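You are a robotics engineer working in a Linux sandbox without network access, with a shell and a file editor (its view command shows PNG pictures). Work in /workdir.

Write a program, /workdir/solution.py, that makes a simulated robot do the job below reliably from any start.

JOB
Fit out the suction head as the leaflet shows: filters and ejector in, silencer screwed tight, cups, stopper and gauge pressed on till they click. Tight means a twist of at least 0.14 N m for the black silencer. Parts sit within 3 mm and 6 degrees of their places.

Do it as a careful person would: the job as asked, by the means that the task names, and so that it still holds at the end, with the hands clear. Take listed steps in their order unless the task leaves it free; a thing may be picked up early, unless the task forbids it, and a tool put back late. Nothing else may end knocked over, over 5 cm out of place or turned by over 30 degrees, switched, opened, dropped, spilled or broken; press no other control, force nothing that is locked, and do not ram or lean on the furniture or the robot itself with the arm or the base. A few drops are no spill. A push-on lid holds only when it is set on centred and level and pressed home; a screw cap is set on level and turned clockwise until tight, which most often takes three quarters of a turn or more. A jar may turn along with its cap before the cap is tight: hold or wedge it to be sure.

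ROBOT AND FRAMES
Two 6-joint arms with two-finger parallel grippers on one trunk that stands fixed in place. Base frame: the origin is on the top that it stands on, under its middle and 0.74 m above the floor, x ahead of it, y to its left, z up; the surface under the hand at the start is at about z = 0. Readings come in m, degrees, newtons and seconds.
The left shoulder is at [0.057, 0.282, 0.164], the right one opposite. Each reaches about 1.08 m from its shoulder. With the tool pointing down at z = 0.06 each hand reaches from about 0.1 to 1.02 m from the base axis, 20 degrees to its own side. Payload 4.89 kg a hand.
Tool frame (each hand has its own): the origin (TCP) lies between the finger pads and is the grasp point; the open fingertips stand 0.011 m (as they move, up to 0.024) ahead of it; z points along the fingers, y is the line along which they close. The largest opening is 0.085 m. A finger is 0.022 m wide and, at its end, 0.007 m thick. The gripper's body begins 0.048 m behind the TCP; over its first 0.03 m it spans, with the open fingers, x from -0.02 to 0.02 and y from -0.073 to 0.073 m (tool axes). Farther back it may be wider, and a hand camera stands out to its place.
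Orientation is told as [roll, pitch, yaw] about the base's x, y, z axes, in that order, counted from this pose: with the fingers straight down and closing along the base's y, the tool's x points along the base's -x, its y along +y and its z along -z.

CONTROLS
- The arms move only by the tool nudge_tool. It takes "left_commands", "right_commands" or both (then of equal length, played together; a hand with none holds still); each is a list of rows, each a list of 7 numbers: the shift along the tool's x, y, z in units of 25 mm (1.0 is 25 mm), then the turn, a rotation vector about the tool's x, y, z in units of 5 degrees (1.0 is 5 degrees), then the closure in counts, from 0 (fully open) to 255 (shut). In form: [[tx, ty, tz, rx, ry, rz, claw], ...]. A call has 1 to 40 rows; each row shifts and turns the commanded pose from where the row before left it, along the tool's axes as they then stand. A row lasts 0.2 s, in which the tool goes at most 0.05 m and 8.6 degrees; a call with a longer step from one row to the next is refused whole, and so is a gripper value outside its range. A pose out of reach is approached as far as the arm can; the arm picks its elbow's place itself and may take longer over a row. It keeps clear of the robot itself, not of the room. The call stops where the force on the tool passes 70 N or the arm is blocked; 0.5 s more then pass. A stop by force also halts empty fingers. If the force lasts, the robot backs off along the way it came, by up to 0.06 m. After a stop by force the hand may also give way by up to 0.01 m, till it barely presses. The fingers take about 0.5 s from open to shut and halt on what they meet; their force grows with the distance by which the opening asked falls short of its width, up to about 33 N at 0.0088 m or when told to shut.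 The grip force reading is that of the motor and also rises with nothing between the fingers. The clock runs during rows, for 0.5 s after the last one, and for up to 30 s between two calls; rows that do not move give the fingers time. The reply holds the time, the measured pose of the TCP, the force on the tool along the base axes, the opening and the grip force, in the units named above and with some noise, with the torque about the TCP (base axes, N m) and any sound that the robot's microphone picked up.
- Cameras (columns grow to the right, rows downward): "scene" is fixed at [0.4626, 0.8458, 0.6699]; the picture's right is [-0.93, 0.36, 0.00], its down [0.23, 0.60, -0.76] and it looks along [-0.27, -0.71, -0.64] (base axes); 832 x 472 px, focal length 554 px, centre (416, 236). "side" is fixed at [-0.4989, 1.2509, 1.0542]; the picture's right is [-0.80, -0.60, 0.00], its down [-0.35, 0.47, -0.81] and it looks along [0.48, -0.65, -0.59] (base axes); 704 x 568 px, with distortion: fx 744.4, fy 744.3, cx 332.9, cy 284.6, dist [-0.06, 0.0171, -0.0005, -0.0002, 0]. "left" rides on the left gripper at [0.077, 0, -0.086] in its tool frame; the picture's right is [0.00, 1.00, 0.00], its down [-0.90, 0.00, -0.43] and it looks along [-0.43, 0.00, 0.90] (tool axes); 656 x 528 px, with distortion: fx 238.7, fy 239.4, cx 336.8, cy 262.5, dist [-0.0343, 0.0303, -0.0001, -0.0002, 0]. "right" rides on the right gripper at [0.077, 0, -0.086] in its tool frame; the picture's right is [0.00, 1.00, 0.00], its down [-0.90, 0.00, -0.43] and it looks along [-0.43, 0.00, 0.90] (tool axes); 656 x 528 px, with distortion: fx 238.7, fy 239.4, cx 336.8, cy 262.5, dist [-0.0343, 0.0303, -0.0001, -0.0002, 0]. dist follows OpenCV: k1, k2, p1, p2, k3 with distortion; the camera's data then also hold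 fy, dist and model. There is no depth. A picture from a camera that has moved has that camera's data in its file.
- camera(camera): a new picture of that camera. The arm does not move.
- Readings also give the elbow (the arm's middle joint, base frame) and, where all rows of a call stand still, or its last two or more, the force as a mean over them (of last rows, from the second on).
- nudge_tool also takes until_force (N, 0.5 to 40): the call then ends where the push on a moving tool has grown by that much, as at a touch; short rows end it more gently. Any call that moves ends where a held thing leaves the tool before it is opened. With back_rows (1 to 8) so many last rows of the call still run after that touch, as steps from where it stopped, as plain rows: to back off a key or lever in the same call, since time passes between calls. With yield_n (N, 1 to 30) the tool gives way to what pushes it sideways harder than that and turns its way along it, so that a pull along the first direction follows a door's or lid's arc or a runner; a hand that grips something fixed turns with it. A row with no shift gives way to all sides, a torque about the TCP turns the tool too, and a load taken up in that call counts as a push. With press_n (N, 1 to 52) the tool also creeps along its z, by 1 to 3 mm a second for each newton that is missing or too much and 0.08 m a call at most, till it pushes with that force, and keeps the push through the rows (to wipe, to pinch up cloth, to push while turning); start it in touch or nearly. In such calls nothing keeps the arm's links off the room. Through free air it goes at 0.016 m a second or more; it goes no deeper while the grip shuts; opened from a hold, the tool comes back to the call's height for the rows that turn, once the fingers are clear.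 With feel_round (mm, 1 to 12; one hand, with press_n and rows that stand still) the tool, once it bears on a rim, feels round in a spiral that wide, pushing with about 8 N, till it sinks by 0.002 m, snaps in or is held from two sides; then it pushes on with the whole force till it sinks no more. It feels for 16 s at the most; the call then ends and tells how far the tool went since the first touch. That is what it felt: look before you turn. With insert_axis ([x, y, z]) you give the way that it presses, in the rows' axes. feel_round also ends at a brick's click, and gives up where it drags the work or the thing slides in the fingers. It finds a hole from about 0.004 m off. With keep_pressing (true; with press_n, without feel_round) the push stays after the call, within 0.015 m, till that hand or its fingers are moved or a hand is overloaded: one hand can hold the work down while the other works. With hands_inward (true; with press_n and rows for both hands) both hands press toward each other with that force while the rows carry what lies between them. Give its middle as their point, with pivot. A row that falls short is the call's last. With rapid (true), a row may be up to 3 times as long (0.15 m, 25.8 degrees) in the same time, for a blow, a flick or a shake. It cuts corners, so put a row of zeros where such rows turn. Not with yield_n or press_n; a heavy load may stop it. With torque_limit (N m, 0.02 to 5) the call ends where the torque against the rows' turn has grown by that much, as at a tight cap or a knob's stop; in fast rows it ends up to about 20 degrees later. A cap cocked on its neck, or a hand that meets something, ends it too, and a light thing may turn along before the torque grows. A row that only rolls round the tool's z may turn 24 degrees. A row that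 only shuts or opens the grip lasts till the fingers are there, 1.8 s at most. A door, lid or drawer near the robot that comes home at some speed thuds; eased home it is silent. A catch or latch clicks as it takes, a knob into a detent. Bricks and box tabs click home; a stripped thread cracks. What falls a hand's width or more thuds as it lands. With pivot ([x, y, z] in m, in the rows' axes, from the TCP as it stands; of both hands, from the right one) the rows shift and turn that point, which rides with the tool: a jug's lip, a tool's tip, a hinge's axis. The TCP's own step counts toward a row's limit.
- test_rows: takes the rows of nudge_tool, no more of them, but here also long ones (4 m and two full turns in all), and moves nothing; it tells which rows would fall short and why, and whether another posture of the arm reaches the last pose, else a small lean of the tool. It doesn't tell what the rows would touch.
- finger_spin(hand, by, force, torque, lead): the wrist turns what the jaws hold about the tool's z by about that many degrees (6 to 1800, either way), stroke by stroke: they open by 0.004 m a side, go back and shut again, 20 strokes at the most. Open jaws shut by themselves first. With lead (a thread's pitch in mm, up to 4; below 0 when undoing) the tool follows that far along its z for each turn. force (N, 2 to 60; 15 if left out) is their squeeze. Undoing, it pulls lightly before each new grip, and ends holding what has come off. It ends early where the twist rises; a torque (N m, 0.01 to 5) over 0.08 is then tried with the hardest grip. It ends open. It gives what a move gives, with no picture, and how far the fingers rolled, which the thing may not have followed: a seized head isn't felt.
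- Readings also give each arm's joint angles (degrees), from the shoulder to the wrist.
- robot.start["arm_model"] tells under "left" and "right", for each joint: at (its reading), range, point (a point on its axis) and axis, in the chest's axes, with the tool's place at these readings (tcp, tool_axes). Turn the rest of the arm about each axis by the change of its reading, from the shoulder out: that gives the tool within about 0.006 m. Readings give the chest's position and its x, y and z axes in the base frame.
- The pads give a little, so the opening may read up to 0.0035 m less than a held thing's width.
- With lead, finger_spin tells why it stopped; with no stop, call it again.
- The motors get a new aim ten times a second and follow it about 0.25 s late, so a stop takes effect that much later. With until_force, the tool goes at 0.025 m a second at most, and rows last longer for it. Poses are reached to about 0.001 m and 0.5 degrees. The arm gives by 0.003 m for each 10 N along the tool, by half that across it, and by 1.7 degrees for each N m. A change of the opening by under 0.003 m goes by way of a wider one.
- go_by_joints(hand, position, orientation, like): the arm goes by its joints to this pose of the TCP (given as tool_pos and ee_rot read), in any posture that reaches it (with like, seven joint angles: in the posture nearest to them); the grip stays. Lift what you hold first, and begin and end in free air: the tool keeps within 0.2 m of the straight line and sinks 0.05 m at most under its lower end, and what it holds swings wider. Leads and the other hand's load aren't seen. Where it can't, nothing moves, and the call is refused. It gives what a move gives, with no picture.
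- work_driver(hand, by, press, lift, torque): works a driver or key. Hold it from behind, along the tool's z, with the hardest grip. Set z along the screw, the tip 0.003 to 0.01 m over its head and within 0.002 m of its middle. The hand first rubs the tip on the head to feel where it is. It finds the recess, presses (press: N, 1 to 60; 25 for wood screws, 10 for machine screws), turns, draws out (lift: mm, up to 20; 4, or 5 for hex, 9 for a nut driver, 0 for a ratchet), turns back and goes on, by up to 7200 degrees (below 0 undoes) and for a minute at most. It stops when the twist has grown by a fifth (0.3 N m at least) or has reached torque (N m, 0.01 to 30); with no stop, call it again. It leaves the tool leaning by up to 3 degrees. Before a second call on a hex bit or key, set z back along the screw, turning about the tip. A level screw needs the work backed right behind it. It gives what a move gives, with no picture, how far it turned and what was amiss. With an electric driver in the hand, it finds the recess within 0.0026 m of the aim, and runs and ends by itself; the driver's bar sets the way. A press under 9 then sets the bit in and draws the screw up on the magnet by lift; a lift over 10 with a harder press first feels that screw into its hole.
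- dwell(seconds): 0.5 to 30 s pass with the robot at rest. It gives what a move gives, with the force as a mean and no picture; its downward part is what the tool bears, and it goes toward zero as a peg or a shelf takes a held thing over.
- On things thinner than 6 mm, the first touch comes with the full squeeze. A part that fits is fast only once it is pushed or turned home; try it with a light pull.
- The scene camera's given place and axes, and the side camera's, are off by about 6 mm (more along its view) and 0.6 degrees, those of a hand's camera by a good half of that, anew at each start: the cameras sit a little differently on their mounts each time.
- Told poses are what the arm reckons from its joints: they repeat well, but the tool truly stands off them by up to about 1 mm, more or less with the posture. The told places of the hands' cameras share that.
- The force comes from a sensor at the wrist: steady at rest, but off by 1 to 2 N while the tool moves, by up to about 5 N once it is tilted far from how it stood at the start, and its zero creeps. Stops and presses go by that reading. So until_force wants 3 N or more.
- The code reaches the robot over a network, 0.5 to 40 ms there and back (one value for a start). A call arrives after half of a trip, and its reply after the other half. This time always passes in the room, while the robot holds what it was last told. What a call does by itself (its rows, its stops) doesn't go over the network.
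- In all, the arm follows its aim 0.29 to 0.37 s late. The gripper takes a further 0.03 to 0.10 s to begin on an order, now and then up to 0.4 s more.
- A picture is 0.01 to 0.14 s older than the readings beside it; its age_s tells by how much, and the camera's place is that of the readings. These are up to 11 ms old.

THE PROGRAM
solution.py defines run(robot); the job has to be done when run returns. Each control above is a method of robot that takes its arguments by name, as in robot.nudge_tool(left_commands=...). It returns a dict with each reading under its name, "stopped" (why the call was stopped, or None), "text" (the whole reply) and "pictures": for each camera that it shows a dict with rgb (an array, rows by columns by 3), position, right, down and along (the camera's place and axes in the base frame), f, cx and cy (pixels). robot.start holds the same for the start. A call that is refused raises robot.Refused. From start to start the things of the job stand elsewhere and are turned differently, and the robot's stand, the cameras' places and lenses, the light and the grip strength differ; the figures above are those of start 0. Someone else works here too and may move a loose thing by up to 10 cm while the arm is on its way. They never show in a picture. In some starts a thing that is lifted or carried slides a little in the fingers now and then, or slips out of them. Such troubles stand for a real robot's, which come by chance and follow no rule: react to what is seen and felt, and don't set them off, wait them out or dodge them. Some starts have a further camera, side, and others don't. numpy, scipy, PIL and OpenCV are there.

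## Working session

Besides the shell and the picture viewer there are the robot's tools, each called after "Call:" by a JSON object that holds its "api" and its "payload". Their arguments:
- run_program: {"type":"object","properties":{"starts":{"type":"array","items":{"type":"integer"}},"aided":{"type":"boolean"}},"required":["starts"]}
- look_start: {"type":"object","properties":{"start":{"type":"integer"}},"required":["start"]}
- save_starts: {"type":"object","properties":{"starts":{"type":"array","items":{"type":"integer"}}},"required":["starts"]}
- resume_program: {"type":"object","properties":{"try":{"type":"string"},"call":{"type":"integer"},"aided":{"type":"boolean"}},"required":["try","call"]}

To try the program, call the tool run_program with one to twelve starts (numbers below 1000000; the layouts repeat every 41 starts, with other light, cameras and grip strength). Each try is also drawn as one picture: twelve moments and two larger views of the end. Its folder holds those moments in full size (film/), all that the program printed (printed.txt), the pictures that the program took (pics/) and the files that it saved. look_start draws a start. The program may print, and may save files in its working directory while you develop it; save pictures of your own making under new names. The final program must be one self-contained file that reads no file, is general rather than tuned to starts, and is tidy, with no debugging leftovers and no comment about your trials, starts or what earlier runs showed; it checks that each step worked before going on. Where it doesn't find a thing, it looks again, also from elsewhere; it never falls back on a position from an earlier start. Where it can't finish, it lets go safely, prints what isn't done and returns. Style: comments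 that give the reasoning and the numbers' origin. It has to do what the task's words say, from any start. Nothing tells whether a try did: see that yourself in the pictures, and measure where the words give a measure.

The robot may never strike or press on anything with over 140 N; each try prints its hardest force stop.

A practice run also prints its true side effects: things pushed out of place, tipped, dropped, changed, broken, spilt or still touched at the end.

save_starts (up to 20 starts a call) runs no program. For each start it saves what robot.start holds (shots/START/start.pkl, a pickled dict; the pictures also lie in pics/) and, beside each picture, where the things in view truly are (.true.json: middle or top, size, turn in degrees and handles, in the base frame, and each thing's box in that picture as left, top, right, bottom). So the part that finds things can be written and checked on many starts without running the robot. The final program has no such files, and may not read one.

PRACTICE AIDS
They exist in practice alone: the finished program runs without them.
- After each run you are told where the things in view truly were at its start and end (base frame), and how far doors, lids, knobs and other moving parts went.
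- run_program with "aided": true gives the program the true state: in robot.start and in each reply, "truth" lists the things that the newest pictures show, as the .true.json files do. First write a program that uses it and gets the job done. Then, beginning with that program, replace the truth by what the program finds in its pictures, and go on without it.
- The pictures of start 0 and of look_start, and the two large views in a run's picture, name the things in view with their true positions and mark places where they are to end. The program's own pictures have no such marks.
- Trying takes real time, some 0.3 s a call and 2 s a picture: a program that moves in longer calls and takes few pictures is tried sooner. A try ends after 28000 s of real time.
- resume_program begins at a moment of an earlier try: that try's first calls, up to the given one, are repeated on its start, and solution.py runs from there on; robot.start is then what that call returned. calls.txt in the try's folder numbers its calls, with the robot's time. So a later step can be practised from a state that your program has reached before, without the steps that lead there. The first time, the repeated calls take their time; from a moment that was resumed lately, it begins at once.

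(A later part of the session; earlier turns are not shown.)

```bash
cd /workdir; cat src/c_arm.py src/d_plan.py
```

```text
# ---------------------------------------------------------------------- arms

DOWN = np.diag([-1.0, 1, -1])       # the tool's axes when its three angles read 0
JOINT_RANGE = np.array([(-170, -95, 2, -66, -170, -175), (170, 112, 164, 273, 170, 175)])
FOOT = np.array([0.06, -0.42, 0.164])       # where the right arm's first two axes meet
UPPER, FORE, ASIDE, WRIST, HAND = 0.425, 0.392, 0.134, 0.1, 0.242       # from its arm_model


class Chain:
    """An arm's kinematics, elbow up. The left arm is the right one's mirror image."""

    def __init__(self, side):
        self.mirror = np.array([1, -side, 1])

    def forward(self, joints):
        """The tool's pose, and the links as (start, end, radius)."""
        q = np.radians(joints)
        out, aside = heading(joints[0]), heading(joints[0] + 90)

        def lean(by):
            return np.sin(by) * out + np.cos(by) * UP

        elbow = FOOT + UPPER * lean(q[1])
        knuckle = elbow + FORE * lean(q[1] + q[2])
        ahead = lean(q[1] + q[2] - q[3] + np.pi / 2)
        wrist = knuckle + ASIDE * aside + WRIST * ahead
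        z = np.cos(q[4]) * aside - np.sin(q[4]) * lean(q[1] + q[2] - q[3])
        x = -ahead * np.cos(q[5]) - np.cross(z, ahead) * np.sin(q[5])
        # The upper arm stands 0.138 m aside; the joints' housings overhang by about their radius.
        links = [(FOOT - 0.07 * UP, FOOT + 0.065 * UP, 0.062), (FOOT, FOOT + 0.205 * aside, 0.062),
                 (FOOT + 0.138 * aside, elbow + 0.138 * aside, 0.056), (elbow, elbow + 0.205 * aside, 0.062),
                 (elbow, knuckle, 0.046), (knuckle - 0.05 * aside, knuckle + ASIDE * aside, 0.042),
                 (wrist - (WRIST + 0.055) * ahead, wrist, 0.042), (wrist - 0.055 * z, wrist + (HAND - 0.1) * z, 0.042)]
        axes = np.column_stack([x, np.cross(z, x), z]) * np.outer(self.mirror, self.mirror)
        return (Pose((wrist + HAND * z) * self.mirror, axes),
                [(start * self.mirror, end * self.mirror, radius) for start, end, radius in links])

    def inverse(self, pose):
        """The joint angles for a pose, or None where it is out of reach."""
        x, _, z = (pose.R * np.outer(self.mirror, self.mirror)).T
        wrist = pose.p * self.mirror - HAND * z - FOOT
        if np.hypot(*wrist[:2]) < 1.5 * ASIDE:
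            return None
        first = np.degrees(np.arctan2(wrist[1], wrist[0]) - np.arcsin(ASIDE / np.hypot(*wrist[:2])))
        out, aside = heading(first), heading(first + 90)
        ahead = unit(np.cross(z, aside))
        far, high = (wrist - WRIST * ahead) @ out, (wrist - WRIST * ahead)[2]
        bend = np.arccos(np.clip((far ** 2 + high ** 2 - UPPER ** 2 - FORE ** 2) / (2 * UPPER * FORE), -1, 1))
        second = np.arctan2(far, high) - np.arctan2(FORE * np.sin(bend), UPPER + FORE * np.cos(bend))
        joints = np.r_[first, np.degrees([second, bend, second + bend - np.arctan2(-ahead[2], ahead @ out),
                                          np.arccos(z @ aside), np.arctan2(-x @ np.cross(z, ahead), -x @ ahead)])]
        # Keep off the stops, from folding up, and from where two axes line up and the arm whirls.
        inside = (joints > JOINT_RANGE[0] + 3).all() and (joints < JOINT_RANGE[1] - 3).all()
        return joints if inside and 15 < joints[2] < 157 and 20 < joints[4] < 160 else None

    def reach(self, pose):
        """Like inverse, but also None where the hand comes within 25 mm of its own arm.

        That is about where the robot begins to refuse a pose.
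        """
        joints = self.inverse(pose)
        if joints is None:
            return None
        links = self.forward(joints)[1]
        own, (middles, radii) = [rod(*link) for link in links[:5]], balls(links[5:])
        palm = pose.to_world(PALM)
        near = min(min(link.distance(palm).min(), (link.distance(middles) - radii).min()) for link in own[:3])
        return joints if near > 0.025 and own[4].distance(palm).min() > 0.015 else None

    def room(self, path, solids, hand):
        """The least clearance, up to 0.04 m, of the links and these points of the hand on a path."""
        poses, links = zip(*map(self.forward, path))
        middles, radii = balls([link for posture in links for link in posture[2:]])
        points = np.vstack([pose.to_world(hand) for pose in poses])
        return min((clearance(solids, middles, 0.11) - radii).min(), clearance(solids, points, 0.04).min())

    def sweep(self, stops):
        """Joint angles from stop to stop, close enough together for one row each."""
        path = []
        for start, end in zip(stops, stops[1:]):
            poses = [self.forward(joints)[0] for joints in np.linspace(start, end, 9)]
            count = 8 * max(row_count(a, b, ROW) for a, b in zip(poses, poses[1:]))
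            path += list(np.linspace(start, end, int(count) + 2)[1:])
        return path


def balls(links):
    """Middles and radii of balls that fill the links."""
    rows = []
    for start, end, radius in links:
        inset = 0.6 * radius * unit(end - start)
        middles = np.linspace(start + inset, end - inset, int(np.linalg.norm(end - start) / 0.04) + 1)
        rows.append(np.column_stack([middles, np.full(len(middles), radius)]))
    rows = np.vstack(rows)
    return rows[:, :3], rows[:, 3]


ROW = 0.045     # the longest step, a tenth under the limit; 8 degrees go with it


def twist(start, end):
    """The rotation vector from one pose to another, in the first one's axes, in degrees."""
    return Rotation.from_matrix(start.R.T @ end.R).as_rotvec(degrees=True)


def row_count(start, end, step):
    return max(np.linalg.norm(end.p - start.p) / step, np.linalg.norm(twist(start, end)) / 8 * ROW / step)


def line(start, end, step):
    count = int(row_count(start, end, step)) + 1
    spin = twist(start, end)
    return [Pose(start.p + share * (end.p - start.p), start.R @ turn(spin, share))
            for share in np.arange(1, count + 1) / count]


class Setback(Exception):
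    """Something did not work this time, and may be tried again."""


class Arm(Chain):
    """One arm. Each move starts from the measured pose, so errors do not add up."""
    WIDE = 0.085

    def __init__(self, robot, name, side):
        super().__init__(side)
        self.robot, self.name, self.side = robot, name, side
        self.camera = Camera()
        self.head = None            # the head as this arm reckons places
        self.opening = self.WIDE    # what the fingers are told; 0 is the full squeeze
        self.held = None            # the part in the fingers, in the tool's frame
        self.heard = ""
        self.refused = []           # poses that the robot would not take
        # Beside the work and above it, and clear of the right-hand wall.
        self.rest = Pose(np.array([0.40, 0.46 * side, 0.28]), DOWN)
        self.read(robot.start)

    def read(self, reply):
        def reading(key):
            return np.array(reply[f"{self.name}_{key}"])

        self.pose = Pose(reading("tool_pos"), Rotation.from_euler("xyz", reading("ee_rot"), True).as_matrix() @ DOWN)
        self.joints = np.delete(reading("joint angles"), 2)     # the third reading is a dummy
        self.gap, self.force = float(reading("finger_gap")), reading("wrist_force")
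        self.heard += str(reply.get("heard", ""))
        return reply

    def solids(self, joints, margin=0.01):
        """The arm as an obstacle. The robot keeps more distance from it than from its mast."""
        pose, links = self.forward(joints)
        return ([rod(start, end, radius + margin) for start, end, radius in links]
                + [box(pose, (-66, -85, -125), (112, 85, 35))])

    def hand(self):
        """Points on the gripper, as it is and as it will be, and on what it holds."""
        if self.held:
            return np.vstack([PALM, finger_points(self.gap), self.held.rims()])
        return np.vstack([PALM, finger_points(self.gap), finger_points(self.opening)])

    def rows(self, poses):
        claw = 255 * (1 - self.opening / self.WIDE)
        return [[*map(float, start.to_local(end.p) / 0.025), *map(float, twist(start, end) / 5), float(claw)]
                for start, end in zip([self.pose] + poses, poses)]

    def can_follow(self, poses):
        """Ask the robot. It takes 40 rows, but long ones, so the poses are thinned out."""
        poses = poses[::-(len(poses) // 40 + 1)][::-1]
        reply = self.robot.test_rows(**{self.name + "_commands": self.rows(poses)})
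        return not any("fall short" in key for key in reply)

    def follow(self, poses, **options):
        """Go through the poses; returns whether the call was stopped on the way."""
        rows = self.rows(poses)
        for first in range(0, len(rows), 40):
            reply = self.read(self.robot.nudge_tool(**{self.name + "_commands": rows[first:first + 40]}, **options))
            if reply["stopped"]:
                return True
        return False

    def glide(self, poses):
        """Move through free air. Two more rows at the end let the lagging arm settle."""
        if self.follow(poses + 2 * poses[-1:]) or np.linalg.norm(self.pose.p - poses[-1].p) > 0.015:
            raise Setback(f"the {self.name} arm was stopped on its way")

    def slide(self, goal, step=0.02):
        self.glide(line(self.pose, goal, step))

    def feel(self, goal, force, step):
        """Go straight for the goal, and return whether that force was met before it."""
        return self.follow(line(self.pose, goal, step) + [goal], until_force=force)

    def set_fingers(self, opening):
        self.opening = opening
        self.follow([self.pose])

    def route(self, goal, solids):
        """A clear way to the goal, by the joints: direct, or higher up, or by way of a hub."""
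        hand, end = self.hand(), self.inverse(goal)
        if end is None:
            return None
        margin = min(0.015, 0.7 * self.room([self.joints, end], solids, hand))
        hubs = [[]] + [[Pose(np.array([x, y * self.side, z]), DOWN)]
                       for x, y, z in ((0.34, 0.2, 0.2), (0.40, 0.46, 0.28), (0.34, 0.0, 0.3))]
        for hub, rise in itertools.product(hubs, (0, 0.04, 0.1, 0.18)):
            over = [self.pose.moved(rise * UP), *hub, goal.moved(rise * UP)] if rise else hub
            stops = [self.joints] + [self.reach(pose) for pose in over] + [end]
            if all(stop is not None for stop in stops):
                path = self.sweep(stops)
                if self.room(path, solids, hand) >= margin:
                    poses = [self.forward(joints)[0] for joints in path]
                    if self.can_follow(poses):
                        return poses
        return None

    def travel(self, goal, solids):
        poses = self.route(goal, solids)
        if poses is None:
            self.refused.append(goal)
            raise Setback(f"the {self.name} arm found no clear way")
        self.glide(poses)

    def was_refused(self, pose):
        return any(np.linalg.norm(pose.p - other.p) < 0.03 and np.linalg.norm(twist(pose, other)) < 20
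                   for other in self.refused)


# ------------------------------------------------------------------ planning

TRAVEL_HEIGHT = 0.1     # for the lowest point in transit; the fitted silencer's top is at 0.079
PLAYS = (14 * MM, 7 * MM)       # how much wider than the part the fingers open; the second if crowded

Plan = namedtuple("Plan", "cost arm hold play pick goal")


def holds(kind, lean, centred):
    """Ways to hold a part that leans so far from the fingers' line, each with its cost.

    A long line of contact keeps the part from turning between the pads.
    """
    axis = np.array([np.sin(np.radians(lean)), 0, -np.cos(np.radians(lean))])
    low, high = kind.grip
    along = np.outer(np.linspace(low - high, high - low, 41) / 2, axis)
    for aside, depth in itertools.product([0] if centred else (0, -4, 4, -7, 7), (3, 4.5, 6, 8, 10, 12)):
        middle = np.array([aside * MM, 0, -depth * MM])
        on_pad = (np.abs((middle + along)[:, 0]) < 10 * MM) & ((middle + along)[:, 2] < -0.5 * MM)
        contact = on_pad.mean() * (high - low)
        if contact > 6 * MM:
            centre = middle + tip_reach(kind.width) * UP + (kind.length - low - high) / 2 * axis
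            yield (max(16 * MM - contact, 0) / (8 * MM)) ** 2 + (aside / 7) ** 2, Part(kind, centre, axis)


def stances(part, lean):
    """The tool's axes all round a part, and what their tilt costs. The pads close about level."""
    level = unit(np.cross(UP, part.axis)) if abs(part.axis[2]) < 0.999 else across(part.axis)
    sides = [turn(part.axis, spin) @ level for spin in range(0, 360, 15)]
    axes = np.array([np.column_stack([np.cross(part.axis, y), y, -part.axis]) @ turn(Y, lean) for y in sides])
    tilts = np.degrees(np.arccos(np.clip(-axes[:, 2, 2], -1, 1)))
    usable = (tilts < 62) & (np.abs(axes[:, 2, 1]) < 0.3)
    return axes[usable], ((tilts / 35) ** 2 + 15 * axes[:, 2, 1] ** 2)[usable]


def lifted(pose, by):
    """The pose raised along the pads' faces, so that they slide past the part."""
    way = UP - pose.R[:, 1] * pose.R[2, 1]
    return pose.moved(way * by / way[2])


def hover(pose, part):
    """The pose above this one at which the fingers and the part are at travelling height."""
    return lifted(pose, TRAVEL_HEIGHT - min(part.rims()[:, 2].min(), pose.p[2] - 0.02))


def aligned(pose, hold, goal):
    """The pose, changed as little as will do to bring the held part onto its goal."""
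    axes = Rotation.align_vectors([goal.axis], [pose.R @ hold.axis])[0].as_matrix() @ pose.R
    return Pose(goal.centre - axes @ hold.centre, axes)


def crowding(room, wanted):
    """The cost of having less room than wanted."""
    return np.where(room > wanted / 10, 3 * (1 - np.minimum(room / wanted, 1)) ** 2, np.inf)


class Site:
    """A place at which a part is picked or put, and what it costs each arm to stand there.

    Obstacles rise from the bench, so a gripper that is clear down there is clear above it.
    wanted is the room that the fingers should have, and slack what may be added to it.
    """

    def __init__(self, part, solids, others, wanted, slack):
        self.part, self.solids, self.others, self.wanted, self.slack = part, solids, others, wanted, slack
        self.stances, self.postures = {}, {}

    def around(self, lean):
        if lean not in self.stances:
            self.stances[lean] = stances(self.part, lean)
        return self.stances[lean]

    def posture(self, arm, pose):
        """The cost of the arm's links, from down at the part to travelling height."""
        above = hover(pose, self.part)
        path = [arm.reach(pose), arm.reach(above)]
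        if path[0] is None or path[1] is None or arm.was_refused(above):
            return np.inf
        room = min(arm.room(path, self.others[arm], PALM), arm.room(path, self.solids, PALM) + 0.01)
        # An unwound wrist and a short reach make for short ways and small errors.
        return (crowding(room, 0.04) * (1 if room > 0.02 else np.inf) + 0.3 * (path[0][5] / 150) ** 2
                + np.linalg.norm(pose.p - FOOT * arm.mirror) ** 2)

    def best(self, hold, play, arms):
        """For each arm, the least cost of this hold here and the tool's pose for it."""
        lean = round(np.degrees(np.arctan2(hold.axis[0], -hold.axis[2])), 1)
        axes, costs = self.around(lean)
        best = {arm: (np.inf, None) for arm in arms}
        if not len(axes):
            return best
        places = self.part.centre - axes @ hold.centre
        fingers = np.vstack([finger_points(hold.kind.width), finger_points(hold.kind.width + play)])
        for points, wanted in ((fingers, self.wanted), (PALM, 0.015)):
            points = places[:, None] + points @ axes.transpose(0, 2, 1)
            costs = costs + crowding(clearance(self.solids, points, wanted).min(1) + self.slack, wanted)
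        for arm, i in itertools.product(arms, np.argsort(costs)):
            if costs[i] < best[arm][0]:
                pose = Pose(places[i], axes[i])
                # Holds differ by too little to matter to the links, so those are checked once.
                if (arm, lean, i) not in self.postures:
                    self.postures[arm, lean, i] = self.posture(arm, pose)
                best[arm] = min(best[arm], (costs[i] + self.postures[arm, lean, i], pose), key=lambda pair: pair[0])
        return best


def plan_move(source, target, arms, centred=False):
    """The cheapest way to take a part from one site to another in one grip, or None.

    arms gives each arm's own cost. Holds are tried in the order of the least they can cost.
    """
    options = []
    for lean in [0] if centred else range(-180, 180, 15):
        tilts = [site.around(lean)[1] for site in (source, target)]
        if len(tilts[0]) and len(tilts[1]):
            options += [(cost + sum(map(min, tilts)), cost, hold) for cost, hold in holds(source.part.kind, lean, centred)]
    best = Plan(np.inf, *[None] * 5)
    for least, cost, hold in sorted(options, key=lambda option: option[0]):
        if least + 1 > best.cost:       # the links and the crowding hardly ever cost less than 1
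            break
        puts = target.best(hold, PLAYS[1], arms)
        able = [arm for arm in arms if cost + puts[arm][0] < best.cost]
        for extra, play in enumerate(PLAYS if able else ()):
            for arm, (pick_cost, pick) in source.best(hold, play, able).items():
                total = cost + extra + pick_cost + puts[arm][0] + arms[arm]
                if total < best.cost:
                    best = Plan(total, arm, hold, play, pick, target.part)
    return best if best.arm else None
```

```bash
cd /workdir; cat src/e_bench.py; cat dev/layer.py; cat dev/build.sh dev/ed.py
```

```text
# Ways for the camera to look, in the tool's axes: along the fingers, 28 degrees towards them,
# and as far to each side. Any two are about 30 degrees apart and clear of the open fingers.
SIGHTS = unit(np.array([(0, 0, 1), (-0.47, 0, 0.88), (-0.2, 0.47, 0.86), (-0.2, -0.47, 0.86)]))


class Bench:
    """What is known of the bench, and the planning that needs it."""
    CREDIBLE = 0.25     # parts fit by 0.3 to 0.9 and shadows seldom by this much
    AWKWARD = 11        # a plan that costs more has next to no room or hold

    def __init__(self, arms):
        self.arms = arms
        self.head = None
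        self.screens = []       # tall things: walls, leaflet and bin
        self.supports = []      # what parts may lie on: head and trays
        self.loose = []         # parts seen and hunches, the best fitting first
        self.fitted = {}        # by kind and port

    def bounds(self):
        """The corners of the bench top, which reaches 0.65 m to each side of the head."""
        return np.array([0.02, self.head.p[1] - 0.64]), self.head.p[:2] + [0.43, 0.64]

    def seat(self, kind, port, head):
        return resting(kind, head.to_world([*PORTS[port, :2], kind.seat]))

    def open_ports(self, kind):
        return [port for port in dict(STEPS)[kind] if (kind, port) not in self.fitted]

    def port_under(self, part):
        """The open port in which the part stands, though perhaps not yet home; or None."""
        for port in self.open_ports(part.kind):
            off = part.centre - self.seat(part.kind, port, self.head).centre
            if np.hypot(*off[:2]) < 3 * MM and abs(off[2]) < 7 * MM and angle(part.axis, UP) < 12:
                return port
        return None

    def note(self, parts):
        """Take in parts just seen. A credible one takes the place of what was known there."""
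        for new in sorted(parts, key=lambda part: part.fit):
            there = [old for old in self.loose if (new.contains(old.centre) or old.contains(new.centre))
                     and (new.kind is old.kind or new.fit > old.fit + 0.3)]
            if new.fit > self.CREDIBLE or not there:
                self.loose = [old for old in self.loose if not any(old is part for part in there)] + [new]
        self.loose.sort(key=lambda part: -part.fit)

    def forget(self, part):
        self.loose = [other for other in self.loose if other is not part]

    def solids(self, without=None):
        parts = [part for part in self.loose if part.fit > self.CREDIBLE and self.open_ports(part.kind)
                 and not (without and without.contains(part.centre))]
        return (TRUNK + self.screens + self.supports
                + [solid for part in parts + list(self.fitted.values()) for solid in part.solids()])

    def other(self, arm):
        return self.arms[1 - self.arms.index(arm)]

    def parked(self, arm):
        """The other arm, where it rests while this one works."""
        other = self.other(arm)
        return other.solids(other.inverse(other.rest))

    def viewpoints(self, arm, spot, distance, like):
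        """Two clear poses from which the arm's camera sees the spot, or None.

        Best are those at about that distance, with the tool upright and turned like these axes.
        """
        solids, hand = self.solids() + self.parked(arm), np.vstack([PALM, finger_points(arm.WIDE)])
        screens = [solid for solid in solids if solid.distance(spot) > 3 * MM]
        options = []
        for yaw, pitch, extra in itertools.product(range(0, 360, 30), (0, 25, -20, 45), (0, 0.03, 0.08)):
            axes = turn(UP, yaw) @ turn(Y, pitch) @ DOWN
            options.append((abs(pitch) / 20 + angle(axes[:, 1], like[:, 1]) / 120 + extra / 0.04, axes, distance + extra))
        for strict, (_, axes, far) in itertools.product((True, False), sorted(options, key=lambda option: option[0])):
            poses = []
            for way in SIGHTS @ axes.T:
                pose = Pose(spot - far * way - axes @ LENS, axes)
                hidden = clearance(screens, spot - np.outer(np.arange(0.015, far, 0.006), way), 0.01).min() < 3 * MM
                if way[2] < -0.6 and not (strict and hidden) and not arm.was_refused(pose):
                    joints = arm.reach(pose)
                    if joints is not None and arm.room([joints], solids, hand) > 0.02:
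                        poses.append(pose)
                if len(poses) == 2:
                    return poses
        return None

    def site(self, part, without, slack=0.0):
        """The fingers want less room at a port, whose place is known better than a loose part's."""
        wanted = 7 * MM if self.port_under(part) is None else 4 * MM
        return Site(part, self.solids(without), {arm: self.parked(arm) for arm in self.arms}, wanted, slack)

    def plan_fitting(self, part, arms, origin=None):
        """The best way to a free port, or None. A silencer is held on the axis that it turns about."""
        source, plans = self.site(part, origin or part), []
        for port in self.open_ports(part.kind):
            target = self.site(self.seat(part.kind, port, self.head), origin or part)
            plan = plan_move(source, target, arms, part.kind.fixing == "screw")
            if plan:
                plans.append(plan._replace(goal=port))
                if plan.cost < 5:
                    break
            elif not any(np.isfinite(cost) for cost in source.postures.values()):
                break
        return min(plans, key=lambda plan: plan.cost, default=None)

    def free_spots(self, near, without):
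        """A few places on the bare bench with room to work in, the nearest first."""
        spots = grid(np.arange(0.2, 0.5, 0.02), np.arange(-0.5, 0.5, 0.02), [0])
        room = np.min([solid.distance(spots + 2 * MM * UP) for solid in self.solids(without)], axis=0)
        costs = np.linalg.norm(spots - near, axis=1) + 8 * np.maximum(0.06 - room, 0)
        costs += 3 * np.maximum(0.3 - np.hypot(spots[:, 0] - FOOT[0], np.abs(spots[:, 1]) + FOOT[1]), 0)
        costs[(room < 0.03) | (np.abs(spots[:, 1] - self.head.p[1]) > 0.58)] = np.inf
        for _ in range(5):
            if np.isfinite(costs.min()):
                spot = spots[costs.argmin()]
                costs[np.linalg.norm(spots - spot, axis=1) < 0.08] = np.inf
                yield spot

    def plan_turning(self, part, arms):
        """A way to set the part down elsewhere, standing or else lying, from where it can go on."""
        source, anyone = self.site(part, part), dict.fromkeys(self.arms, 0)
        if not plan_move(source, source, arms):
            return None
        spots, headings = list(self.free_spots(part.centre, part)), ring(1, 8)
        if part.axis[2] < -0.5:
            # Upside down: let go just over the bench and well past its balance, it falls on its side.
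            plans = (plan_move(source, self.site(resting(part.kind, spot + 5 * MM * UP, tilted(way, 115)), part), arms)
                     for spot, way in itertools.product(spots, headings))
            return next(filter(None, plans), None)
        for axes in ([UP], headings):
            for spot, axis in itertools.product(spots, axes):
                target = self.site(resting(part.kind, spot, axis), part)
                plan = plan_move(source, target, arms)
                if plan and (self.plan_fitting(target.part, anyone, part) if axis is UP
                             else self.goes_on(target, part)):
                    return plan
        return None

    def goes_on(self, site, origin):
        """Whether a part that lies at this site can be stood up, on its port or on the spot."""
        anyone, part = dict.fromkeys(self.arms, 0), site.part
        plan = (part.kind.fixing != "screw" and self.plan_fitting(part, anyone, origin)
                or plan_move(site, self.site(resting(part.kind, part.centre * [1, 1, 0]), origin), anyone))
        return bool(plan) and plan.cost < self.AWKWARD

    def plan(self, part, arms):
        """A plan whose goal is a port or, where that is awkward or impossible, another place."""
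        direct = self.plan_fitting(part, arms)
        if direct and direct.cost < self.AWKWARD:
            return direct
        detour = self.plan_turning(part, arms)
        return detour if detour and (not direct or detour.cost < direct.cost - 1) else direct


# ======================= development layer (never in the final program) =======================
import pickle, sys, time, traceback
MODE = '@@MODE@@'.split()
_LOG = open('log.txt', 'w', buffering=1)
_NAME = {'white filter': FILTER, 'small suction cup': SMALL_CUP, 'large suction cup': LARGE_CUP, 'green ejector cartridge': EJECTOR,
         'black silencer': SILENCER, 'red stopper': STOPPER, 'vacuum gauge': GAUGE}
_S = dict(t=0, n=0, truth=[], cpu=time.process_time(), calls=0)
def mm(v): return '(' + ','.join(f'{x * 1000:.1f}' for x in v) + ')'
def log(*a): _LOG.write(f"{_S['t']:.1f} " + ' '.join(map(str, a)) + '\n')
def desc(p): return f"{p.kind.name} {mm(p.centre)} T{angle(p.axis, UP):.0f} h{np.degrees(np.arctan2(p.axis[1], p.axis[0])):.0f} f{p.fit:.2f}"
def err(p):
    c = [(np.linalg.norm(p.centre - t['centre']), i) for i, t in enumerate(_S['truth'] or []) if _NAME.get(t['name']) is p.kind]
    if not c: return 'notruth'
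    t = _S['truth'][min(c)[1]]
    return f"err{mm(p.centre - t['centre'])} trueT{t['tilt']}"
def pack(S): return [(x.pose.p, x.pose.R, x.half, x.is_round) for x in S]
def packp(p): return (p.kind.name, p.centre, p.axis, p.fit)
class Proxy:
    def __init__(s, r): s.r, s.start, s.Refused = r, r.start, r.Refused
    def __getattr__(s, name):
        def call(**k):
            cpu = time.process_time() - _S['cpu']
            r = getattr(s.r, name)(**k); _S['cpu'] = time.process_time(); _S['calls'] += 1
            _S['t'] = r.get('t', _S['t'])
            who = '<'.join(f.name for f in reversed(traceback.extract_stack(limit=7)[:-1]) if f.name not in ('follow', 'glide', 'wrapped', 'attempt', 'work'))
            if name == 'camera': _S['truth'], _S['pic'] = r.get('truth'), r['pictures'][k['camera']]; log(f"  #{_S['calls']} camera {_S['n']}"); return r
            if name == 'test_rows':
                if any('fall short' in x for x in r): log('  TEST', r['text'][:300].replace('\n', ' | '))
                return r
            h = k.get('hand') or ('left' if 'left_commands' in k else 'right')
            extra = {a: b for a, b in r.items() if not a.startswith(('left_', 'right_', 'chest', 'stopped')) and 'allow a turn' not in a
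                     and a not in ('text', 'pictures', 't', 'truth', 'stops so far')}
            log(f"  #{_S['calls']} {who} {h[0]} n{len(k.get(h + '_commands', []))}", {a: b for a, b in k.items() if 'commands' not in a and a not in ('hand', 'insert_axis')} or '',
                mm(r[h + '_tool_pos']), r[h + '_ee_rot'], 'F', r[h + '_wrist_force'], f"gap{r[h + '_finger_gap'] * 1000:.1f}",
                (r['stopped'] or '')[:110], extra or '', f'cpu{cpu:.1f}' if cpu > 1 else '')
            return r
        return call
def after(cls, name, fn):
    old = getattr(cls, name)
    def wrapped(*a, **k):
        out = old(*a, **k); fn(out, *a, **k); return out
    setattr(cls, name, wrapped)
def _save(view, job, arm):
    b = job.bench; stack = [f.name for f in traceback.extract_stack(limit=9) if f.name != 'wrapped']
    pickle.dump(dict(pic=_S['pic'], arm=arm.name, tool=tuple(arm.pose), gap=arm.gap, arms=pack(view.arms), screens=pack(b.screens), sup=pack(b.supports),
                     off=arm.camera.offset, cast=np.median(arm.camera.casts, 0), truth=_S['truth'], stack=stack, t=_S['t'], held=arm.held and packp(arm.held),
                     head=arm.head and tuple(arm.head), fitted=[(k.name, p) for k, p in b.fitted]), open(f"v{_S['n']:03d}.pkl", 'wb'))
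    _S['n'] += 1
after(Job, 'picture', _save)
def _surveyed(_, job):
    b = job.bench
    for a in job.arms: log('CAL', a.name, mm(a.head.p), f'{np.degrees(a.head.R[1, 0]):.2f}', mm(a.camera.offset[:3]), np.round(np.degrees(a.camera.offset[3:]), 2))
    for p in b.loose: log('SEEN', desc(p))
    pickle.dump(dict(head=tuple(b.head), screens=pack(b.screens), sup=pack(b.supports), loose=[packp(p) for p in b.loose],
                     off={a.name: a.camera.offset for a in job.arms}), open('survey.pkl', 'wb'))
    if 'survey' in MODE: raise Stuck('survey only')
after(Job, 'survey', _surveyed)
after(Job, 'candidate', lambda p, job, kind: log('CAND', desc(p)))
after(Job, 'inspect', lambda p, job, kind: log('INSP', desc(p), err(p)))
def _planned(p, b, part, arms):
    if p is None: return log('PLAN none')
    log(f"PLAN {p.arm.name} cost{p.cost:.1f} lean{np.degrees(np.arctan2(p.hold.axis[0], -p.hold.axis[2])):.0f} hold{mm(p.hold.centre)} play{p.play * 1000:.0f}",
        'goal', desc(p.goal) if isinstance(p.goal, Part) else p.goal)
after(Bench, 'plan', _planned)
_hold = Job.check_hold
def check_hold(job, arm):
    was = arm.held; _hold(job, arm); now = arm.held; seen = _S['rated']
    log('HOLD', now.kind.name, 'TAKEN' if now is not was else 'kept', f'f{seen.fit:.2f}', 'was', err(was.to_world(arm.pose)), f'T{angle(was.to_world(arm.pose).axis, UP):.0f}',
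        'seen', err(seen).split()[0], f'T{angle(seen.axis, UP):.0f}', f'gap{arm.gap * 1000:.1f}')
Job.check_hold = check_hold
_rated = Outlines.rated
def rated(o, part):
    out = _rated(o, part)
    if sys._getframe(1).f_code.co_name in ('sits', 'check_hold'): _S['rated'] = out
    return out
Outlines.rated = rated
after(Job, 'sits', lambda ok, job, views, kind, port: log('SITS', ok, port, len(views), desc(_S['rated']), 'vs seat', mm(_S['rated'].centre - job.bench.seat(kind, port, job.active.head).centre),
      'seat', err(job.bench.seat(kind, port, job.active.head))))
_print = print
def print(*a): log('PRINT', *a); _print(f"{_S['t']:.0f}", *a)
_run = run
def run(robot):
    try: _run(Proxy(robot))
    except Exception:
        log(traceback.format_exc()); raise
    log('END cpu', round(time.process_time()))
#!/bin/bash
# build.sh [dev [mode words]]: concatenate the sections; with "dev", append the logging layer
cd /workdir; cat src/[a-z]_*.py > /tmp/sol.py
if [ "$1" = dev ]; then shift; sed "s/@@MODE@@/$*/" dev/layer.py >> /tmp/sol.py; fi
python -m py_compile /tmp/sol.py && cp /tmp/sol.py solution.py
def sub(path,a,b,n=1):
    s=open(path).read(); assert s.count(a)>=1,(path,a[:70]); open(path,'w').write(s.replace(a,b,n))
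def between(path,a,b,new):
    s=open(path).read(); i=s.index(a); j=s.index(b,i+1) if b else len(s); open(path,'w').write(s[:i]+new+s[j:])
A,B,C,D,E,F=['/workdir/src/'+x+'.py' for x in 'a_model b_vision c_arm d_plan e_bench f_job'.split()]
```

```bash
cd /workdir; cat src/f_job.py
```

```text
# ------------------------------------------------------------------- the job

# Survey poses for the left hand, mirrored for the right: x, y, z and pitch. Between them they
# see all of the bench twice, and they stay above and before anything that stands on it.
SURVEY = ((0.40, 0.46, 0.28, 0), (0.36, 0.50, 0.24, 25), (0.50, 0.38, 0.30, 0), (0.42, 0.15, 0.26, 0),
          (0.25, 0.12, 0.26, 0), (0.33, 0.30, 0.24, 20))
# Calibration poses: yaw, shift along the head, and height. Opposite yaws tell the camera's offset
# from the head's place, the shifts its roll from the head's yaw, the heights its tilt.
CALIBRATION = ((-90, 0.06, 0.13), (-90, -0.06, 0.19), (0, -0.06, 0.19), (0, 0.06, 0.13),
               (90, 0.06, 0.19), (90, -0.06, 0.13), (180, -0.06, 0.13), (180, 0.06, 0.19))
CLOSE, FAR = 0.16, 0.27         # the camera's distance to judge a part, and to search
GIVE = 0.3 * MM                 # how far the arm yields to each newton


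class Stuck(Exception):
    """The job cannot be finished."""


class Job:
    def __init__(self, robot):
        self.robot = robot
        self.arms = [Arm(robot, "left", 1), Arm(robot, "right", -1)]
        self.bench = Bench(self.arms)
        self.active = self.arms[0]
        self.lost = None            # where a part was last, before it was moved or fell
        self.unsearched = []        # where to look next for a missing part
        self.sweeps = 0             # how often the bench has been searched in this step
        self.failures = []          # where a part was not to be seen or had, in this step

    # Moving and looking

    def go(self, arm, pose):
        """One arm works at a time, while the other rests."""
        other = self.bench.other(arm)
        if np.linalg.norm(other.pose.p - other.rest.p) > 0.02:
            self.active = other
            other.travel(other.rest, self.bench.solids() + arm.solids(arm.joints))
        self.active = arm
        arm.travel(pose, self.bench.solids() + other.solids(other.joints))

    def picture(self, arm):
        other = self.bench.other(arm)
        return View(self.robot.camera(camera=arm.name)["pictures"][arm.name], arm.camera, arm.pose, arm.gap,
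                    TRUNK + arm.solids(arm.joints, 0)[:4] + other.solids(other.joints, 0),
                    () if arm.held else self.bench.screens)

    def pictures(self, arm, poses):
        """From as many of the poses as the arm can get to."""
        views = []
        for pose in poses:
            try:
                self.go(arm, pose)
                views.append(self.picture(arm))
            except Setback:
                self.recover()
        return views

    def look_at(self, spot, distance, first, like=DOWN):
        for arm in (first, self.bench.other(first)):
            poses = self.bench.viewpoints(arm, spot, distance, like)
            if poses:
                arm.opening = arm.WIDE
                views = self.pictures(arm, poses)
                if len(views) == 2:
                    return views
        raise Setback("there is no place to look from")

    def scan(self, views, spot, span, kinds=KINDS):
        """Bring the list of parts up to date round the spot; returns those seen."""
        bench, (low, high) = self.bench, self.bench.bounds()
        for part in bench.loose:
            # One that does not show where it should has gone, never was there, or is just hidden.
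            middle = part.centre[None]
            if any(view.sees(middle)[0] > 0.9 and np.linalg.norm(part.centre - spot) < 1.5 * span
                   and max(vote([view], colour, middle)[0] for colour in part.kind.pieces) < 0.1 for view in views):
                bench.forget(part)
                bench.note([part._replace(fit=HUNCH)])
        return find_parts(views, kinds, bench.supports, np.maximum(spot[:2] - span, low),
                          np.minimum(spot[:2] + span, high), list(bench.fitted.values()), 0.55)

    # Getting to know the bench

    def survey(self):
        bench, views = self.bench, []
        for arm in self.arms:
            # The hands start over the leaflet: back and up first, then aside.
            arm.slide(Pose(np.array([arm.pose.p[0] - 0.1, arm.pose.p[1], 0.36]), DOWN), ROW)
            arm.travel(arm.rest, TRUNK)
        for shift in np.array([(0, 0, 0), (-0.03, -0.06, -0.02)]):
            for arm in self.arms:
                views += self.pictures(arm, [Pose(([x, y, z] + shift) * [1, arm.side, 1], turn(Y, pitch) @ DOWN)
                                             for x, y, z, pitch in SURVEY])
            bench.head = find_head(views)
            if bench.head:
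                break
        else:
            raise Stuck("the suction head is not in sight")
        self.map_furniture(views)
        for arm in self.arms:
            views += self.calibrate(arm)
        bench.head = arm.head
        self.map_furniture(views)
        bench.supports += find_trays(views, bench.head)
        bench.note(find_parts(views, KINDS, bench.supports, *bench.bounds(), [], 0.5))

    def map_furniture(self, views):
        """Each thing found is masked in the pictures, since its colours would mislead."""
        bench = self.bench
        bench.screens, bench.supports = [], head_solids(bench.head)
        for find in (lambda: wall_solids(bench.head), lambda: find_leaflet(views, bench.head), lambda: find_bin(views)):
            bench.screens += find()
            for view in views:
                view.aim(bench.screens)

    def calibrate(self, arm):
        views = []
        for offset in (0.05, 0.08):     # the camera is 0.077 m behind the fingers
            poses = [Pose(self.bench.head.p + offset * heading(yaw) + [0, shift, height], turn(UP, yaw) @ DOWN)
                     for yaw, shift, height in CALIBRATION]
            poses = [pose for pose in poses if arm.reach(pose) is not None]
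            views += self.pictures(arm, sorted(poses, key=lambda pose: arm.inverse(pose)[5]))
            arm.head = calibrate(arm.camera, views, self.bench.head)
            if arm.head:
                return views
        raise Stuck(f"the {arm.name} camera cannot make out the head's bores")

    # Finding a part

    def plan_sweep(self, near):
        """Cover the bench in cells that one look takes in, outward from this place."""
        low, high = self.bench.bounds()
        spots = grid(np.linspace(low[0] + 0.11, high[0] - 0.1, 3), np.linspace(low[1] + 0.11, high[1] - 0.11, 6), [0.015])
        self.unsearched = sorted(spots[clearance(self.bench.screens + TRUNK, spots, 0.01) > 0],
                                 key=lambda spot: np.linalg.norm(spot - near))
        self.sweeps += 1

    def nearer(self, spot):
        """The arm on that side of the bench; in the middle, the one at work."""
        return self.active if abs(spot[1]) < 0.12 else self.arms[int(spot[1] < 0)]

    def failures_at(self, part):
        return sum(np.linalg.norm(part.centre - spot) < 0.015 for spot in self.failures)

    def search(self, spot):
        """Look over the bench round a spot. Each sweep looks from another side."""
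        try:
            views = self.look_at(spot, FAR, self.nearer(spot), turn(UP, 90 * self.sweeps) @ DOWN)
        except Setback:
            return
        self.bench.note(self.scan(views, spot, 0.14))

    def candidate(self, kind):
        """The part to go for next, searching if none is known."""
        def cost(part):
            """Sure parts first, and of those the lying ones, while the head is still open."""
            return (self.failures_at(part) + 6 * max(0.45 - part.fit, 0) + 0.3 * (part.axis[2] > 0.7)
                    + np.linalg.norm(part.centre - self.active.pose.p))

        if self.lost is not None:
            self.search(self.lost * [1, 1, 0] + 0.015 * UP)
        while True:
            # What has failed twice has to wait till the bench has been searched for others.
            patience = 2 * (1 + self.sweeps - bool(self.unsearched))
            parts = [part for part in self.bench.loose if part.kind is kind and self.failures_at(part) < patience]
            near, self.lost = self.active.pose.p if self.lost is None else self.lost, None
            if parts:
                return min(parts, key=cost)
            if self.unsearched:
                self.search(self.unsearched.pop(0))
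            elif self.sweeps < 3:
                self.plan_sweep(near)
            else:
                raise Stuck(f"no further {kind.name} is to be found")

    def inspect(self, kind):
        """A part of this kind as seen from close by just now."""
        bench = self.bench
        while True:
            part = self.candidate(kind)
            site = bench.site(part, part, 2 * MM)
            rough = plan_move(site, site, {arm: 0.3 * (arm is not self.active) for arm in self.arms})
            self.failures.append(part.centre)
            views = (self.look_at(part.centre, CLOSE, rough.arm, rough.pick.R) if rough
                     else self.look_at(part.centre, CLOSE, self.nearer(part.centre)))
            bench.forget(part)
            bench.note([seen for seen in self.scan(views, part.centre, 0.06) if seen.fit > bench.CREDIBLE])
            for seen in sorted(bench.loose, key=lambda seen: np.linalg.norm(seen.centre - part.centre)):
                if seen.kind is kind and np.linalg.norm(seen.centre - part.centre) < 0.03:
                    bench.forget(seen)
                    seen = identify(kind, views, seen.centre, bench.supports)
                    if seen.fit > bench.CREDIBLE:
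                        bench.note([seen])
                        return seen
            self.failures.append(part.centre)
            if part.fit > 0.4:      # it has been moved, and will not be far
                self.lost = part.centre

    # Handling it

    def grip(self, part, plan):
        arm, kind, solids = plan.arm, part.kind, self.bench.solids()
        arm.opening = kind.width + plan.play
        lower = lifted(plan.pick, 0.05)
        joints = arm.inverse(lower)
        clear = joints is not None and arm.room([joints], solids, arm.hand()) > 0.015
        self.go(arm, lower if clear else hover(plan.pick, part))
        if arm.feel(plan.pick, 5, 0.005):
            if np.linalg.norm(arm.pose.p - plan.pick.p) > 3 * MM:
                raise Setback(f"the fingers met something beside the {kind.name}")
            arm.slide(lifted(arm.pose, 3 * MM))
        arm.set_fingers(0)
        if abs(arm.gap - kind.width) > 0.2 * kind.width + 2 * MM:
            raise Setback(f"the fingers did not close on the {kind.name}")
        # The pads centre the part and square it up.
        seen = part.to_local(arm.pose)
        arm.held = Part(kind, seen.centre * [1, 0, 1], unit(seen.axis * [1, 0, 1]))
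        self.bench.forget(part)

    def check_hold(self, arm):
        """See whether the part has slid or turned between the pads.

        It lies in their shade, so only a clear picture of another pose overrules the old one.
        """
        held, view = arm.held.to_world(arm.pose), self.picture(arm)
        outlines = Outlines(held.kind, [view], held.centre, 12 * MM)
        starts = [Part(held.kind, held.centre - drop * UP, turn(arm.pose.R[:, 1], lean) @ held.axis)
                  for drop in (0, 5 * MM) for lean in (0, -15, 15)]
        parts, scores = outlines.fit(starts, np.array([1, 0.3, 2]) * MM, (10, 1), np.r_[COARSE[3:], FINE], arm.pose)
        seen = outlines.rated(parts[scores.argmax()])
        if seen.fit > 0.4 and scores.max() > 1.25 * outlines.fit([held], 0.2 * MM, 0.7, FINE, arm.pose)[1][0]:
            seen = seen.to_local(arm.pose)
            arm.held = Part(held.kind, seen.centre * [1, 0, 1], unit(seen.axis * [1, 0, 1]))

    def bring(self, arm, goal):
        """Carry the part over its goal, and return the pose that puts it there."""
        # The hold is never quite as planned, and fingers that touch down a little early do no harm.
        pose = self.bench.site(goal, None, 2.5 * MM).best(arm.held, PLAYS[1], [arm])[arm][1]
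        if pose is None:
            raise Setback(f"the {goal.kind.name} cannot be put there as it is held")
        self.go(arm, hover(pose, goal))
        self.check_hold(arm)
        return aligned(pose, arm.held, goal)

    def let_go(self, arm, zero):
        """Take the load off first, or the fingers would jump forward as they open."""
        part = arm.held.to_world(arm.pose)
        if arm.force[2] > zero + 2:
            arm.follow([arm.pose.moved((arm.force[2] - zero - 1) * GIVE * UP)])
        arm.held = None
        arm.set_fingers(arm.gap + PLAYS[1])
        arm.slide(hover(arm.pose, part))

    def set_down(self, arm, goal):
        pose = self.bring(arm, goal)
        arm.slide(pose.moved(0.025 * UP))
        zero = arm.force[2]
        arm.feel(pose.moved(0.006 * UP), 3, 0.004) or arm.feel(pose.moved(-6 * MM * UP), 3, 0.0015)
        self.bench.note([goal._replace(fit=1.0)])
        self.let_go(arm, zero)

    def insert(self, arm, port):
        """Lower the part into its port, feeling round for the way in if it meets the rim."""
        kind = arm.held.kind
        pose = self.bring(arm, self.bench.seat(kind, port, arm.head))
        if kind.fixing == "screw" and (angle(arm.held.axis, -UP) > 4 or abs(arm.held.centre[0]) > 3 * MM):
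            raise Setback("the silencer has slid off the fingers' axis")
        inside = max([kind.seat + kind.rim] + [part.at(part.kind.length)[2]
                                               for (_, at), part in self.bench.fitted.items() if at == port])
        arm.slide(pose.moved((inside - kind.seat + 7 * MM) * UP))
        zero, arm.heard = arm.force[2], ""

        def entered():
            """A thread begins 5 mm over the seat and a catch lower; a rim is 11 mm over it or more."""
            return arm.pose.p[2] < pose.p[2] + 7 * MM or "snap" in arm.heard

        arm.feel(pose.moved(-3 * MM * UP), 4, 0.002)
        for width in (4, 6):
            if not entered():
                arm.follow([arm.pose] * 5, press_n=12, feel_round=width, insert_axis=list(map(float, -arm.pose.R[2])))
        if not entered():
            raise Setback(f"the {kind.name} did not find its way in")
        self.fasten(arm, pose, zero)

    def fasten(self, arm, pose, zero):
        """Press or screw home what is held in its port, and let go. pose is the tool's once it is home."""
        kind = arm.held.kind
        if kind.fixing == "screw":
            return self.screw(arm, pose)
        if kind.fixing == "click" and "snap" not in arm.heard:
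            arm.feel(arm.pose.moved((pose.p[2] - arm.pose.p[2] - 8 * MM) * UP), 15, 0.001)
        self.let_go(arm, zero)

    def screw(self, arm, pose):
        """Turn the silencer till it is tight: 0.2 N m leaves a margin over the 0.14 asked for."""
        held, arm.held, start = arm.held, None, arm.pose.p[2]
        for _ in range(4):      # three turns of its 1.5 mm thread bring it home
            reply = arm.read(self.robot.finger_spin(hand=arm.name, by=720, force=20, torque=0.2, lead=1.5))
            if "torque asked for" in (reply["stopped"] or ""):
                arm.heard += "tight"
                break
        arm.opening = arm.gap
        if "tight" in arm.heard and min(start - 1.5 * MM, pose.p[2] + 3 * MM) < arm.pose.p[2] > pose.p[2] + 3 * MM:
            arm.read(self.robot.finger_spin(hand=arm.name, by=-720, force=30, lead=-1.5))
            arm.set_fingers(0)
            arm.held = held
            raise Setback("the silencer has jammed high on its thread")
        arm.slide(hover(arm.pose, held.to_world(pose)))

    def sits(self, views, kind, port):
        """Whether the pictures show the part down in its place, to 2.5 mm and 5 degrees."""
        head = next(arm.head for arm in self.arms if arm.camera is views[0].camera)
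        seat = self.bench.seat(kind, port, head)
        outlines = Outlines(kind, views, seat.centre, 12 * MM, seated=True)
        parts, scores = outlines.fit([seat.moved(rise * UP) for rise in (0, 5 * MM, 12 * MM)],
                                     np.array([0.5, 0.5, 5]) * MM, 1, np.r_[COARSE[3:], FINE])
        seen = outlines.rated(parts[scores.argmax()])
        if kind.fixing == "drop":       # nothing was felt to take hold, and it might lie across the port
            rival = identify(kind, views, seat.centre, self.bench.supports)
            if rival.fit > seen.fit and self.bench.port_under(rival) != port:
                return False
        return seen.fit > 0.3 and angle(seen.axis, UP) < 5 and np.linalg.norm(seen.centre - seat.centre) < 2.5 * MM

    def confirm(self, kind, port, views):
        """Enter the part as fitted if these views, or else two more, show it so."""
        bench, seat = self.bench, self.bench.seat(kind, port, self.bench.head)
        if not (views and self.sits(views, kind, port)):
            bench.fitted[kind, port] = seat         # as an obstacle
            try:
                views = self.look_at(seat.centre, CLOSE, self.active, self.active.pose.R)
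            finally:
                del bench.fitted[kind, port]
            if not self.sits(views, kind, port):
                seen = [part for part in self.scan(views, seat.centre, 0.08, [kind]) if part.fit > bench.CREDIBLE]
                bench.note(seen)
                self.lost = None if seen else seat.centre
                raise Setback(f"the {kind.name} does not sit in its place")
        bench.fitted[kind, port] = seat
        bench.loose = [part for part in bench.loose if not seat.contains(part.centre)]

    def fit_one(self, kind):
        bench, part = self.bench, self.inspect(kind)
        costs = {arm: 1.5 * (arm is not self.active) for arm in self.arms}
        port = bench.port_under(part)
        if port is not None and kind.fixing == "drop" and self.failures_at(part) < 2:
            return self.confirm(kind, port, [])
        if port is not None and kind.fixing != "drop":
            # It may be fast already, so it is not pulled out but pressed or turned where it is.
            part = bench.seat(kind, port, bench.head).moved((part.at(0)[2] - kind.seat) * UP)
            plan = plan_move(*[bench.site(part, part)] * 2, costs, kind.fixing == "screw")
        else:
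            port, plan = None, bench.plan(part, costs)
        if plan is None:
            raise Setback(f"there is no way to grip that {kind.name}")
        arm = plan.arm
        self.grip(part, plan)
        if port is not None:
            arm.heard = "snap" * (kind.fixing == "click" and self.failures_at(part) > 1)
            self.fasten(arm, aligned(arm.pose, arm.held, bench.seat(kind, port, arm.head)), arm.force[2])
        else:
            arm.slide(hover(plan.pick, part))
            if isinstance(plan.goal, Part):
                return self.set_down(arm, plan.goal)
            port = plan.goal
            self.insert(arm, port)
        if {"drop": "", "click": "snap", "screw": "tight"}[kind.fixing] not in arm.heard:
            bench.note([bench.seat(kind, port, arm.head)._replace(fit=1.0)])
            raise Setback(f"the {kind.name} is not fast")
        self.confirm(kind, port, [] if kind.fixing == "drop" else [self.picture(arm)])

    def recover(self):
        """Bring the working hand back to free air, empty."""
        arm, bench = self.active, self.bench
        if arm.held and arm.gap < arm.held.kind.width / 2:
            arm.held, self.lost = None, arm.pose.p
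        if not arm.held and not arm.opening:
            arm.set_fingers(min(arm.gap + 2 * PLAYS[0], arm.WIDE))
        if arm.pose.p[2] < TRAVEL_HEIGHT + 0.04:
            arm.feel(lifted(arm.pose, TRAVEL_HEIGHT + 0.04 - arm.pose.p[2]), 20, 0.005)
        if arm.held:
            kind, spots = arm.held.kind, list(bench.free_spots(arm.pose.p * [1, 1, 0], None))
            # Standing if possible, else lying, else just as it is held.
            for axis, spot in itertools.product([UP, X, Y, -X, -Y, arm.pose.R @ arm.held.axis], spots):
                goal = resting(kind, spot, axis)
                if bench.site(goal, None, 2.5 * MM).best(arm.held, PLAYS[1], [arm])[arm][1]:
                    return self.set_down(arm, goal)

    def attempt(self, action, *arguments):
        """Do it; after a setback, get ready to go on."""
        try:
            return action(*arguments)
        except Setback as setback:
            print(f"Setback: {setback}.")
        for _ in range(3):
            try:
                return self.recover()
            except Setback as setback:
                print(f"Setback: {setback}.")

    def do_steps(self):
        for kind, ports in STEPS:
            self.unsearched, self.sweeps, self.failures = [], 0, []
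            for _ in range(3 * len(ports) + 10):
                if self.bench.open_ports(kind):
                    self.attempt(self.fit_one, kind)
            if self.bench.open_ports(kind):
                raise Stuck(f"a {kind.name} could not be fitted")

    def review(self):
        """Look at all that shows on the head once more: a later step may have upset it."""
        bench = self.bench
        for ports in ((END_PORT, PLAIN_PORT, BRASS_PORT), (3, 4, 5, 6, 7, 8)):
            middle = bench.head.to_world([*PORTS[list(ports), :2].mean(0), 0.06])
            views = self.look_at(middle, CLOSE + 0.03, self.active)
            for kind, port in list(bench.fitted):
                if port in ports and kind.fixing != "drop":
                    self.attempt(self.confirm, kind, port, views)

    def work(self):
        self.survey()
        self.do_steps()
        self.attempt(self.review)
        self.do_steps()

    def finish(self):
        self.attempt(self.recover)
        self.attempt(self.go, self.active, self.active.rest)
        left = [f"{len(self.bench.open_ports(kind))} x {kind.name}" for kind in KINDS if self.bench.open_ports(kind)]
        print("Not done: " + ", ".join(left) + "." if left else "Done: all parts are fitted.")


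def run(robot):
    job = Job(robot)
    try:
        job.work()
    except (Stuck, Setback, robot.Refused) as reason:
        print(f"Giving up: {reason}.")
    job.finish()
```

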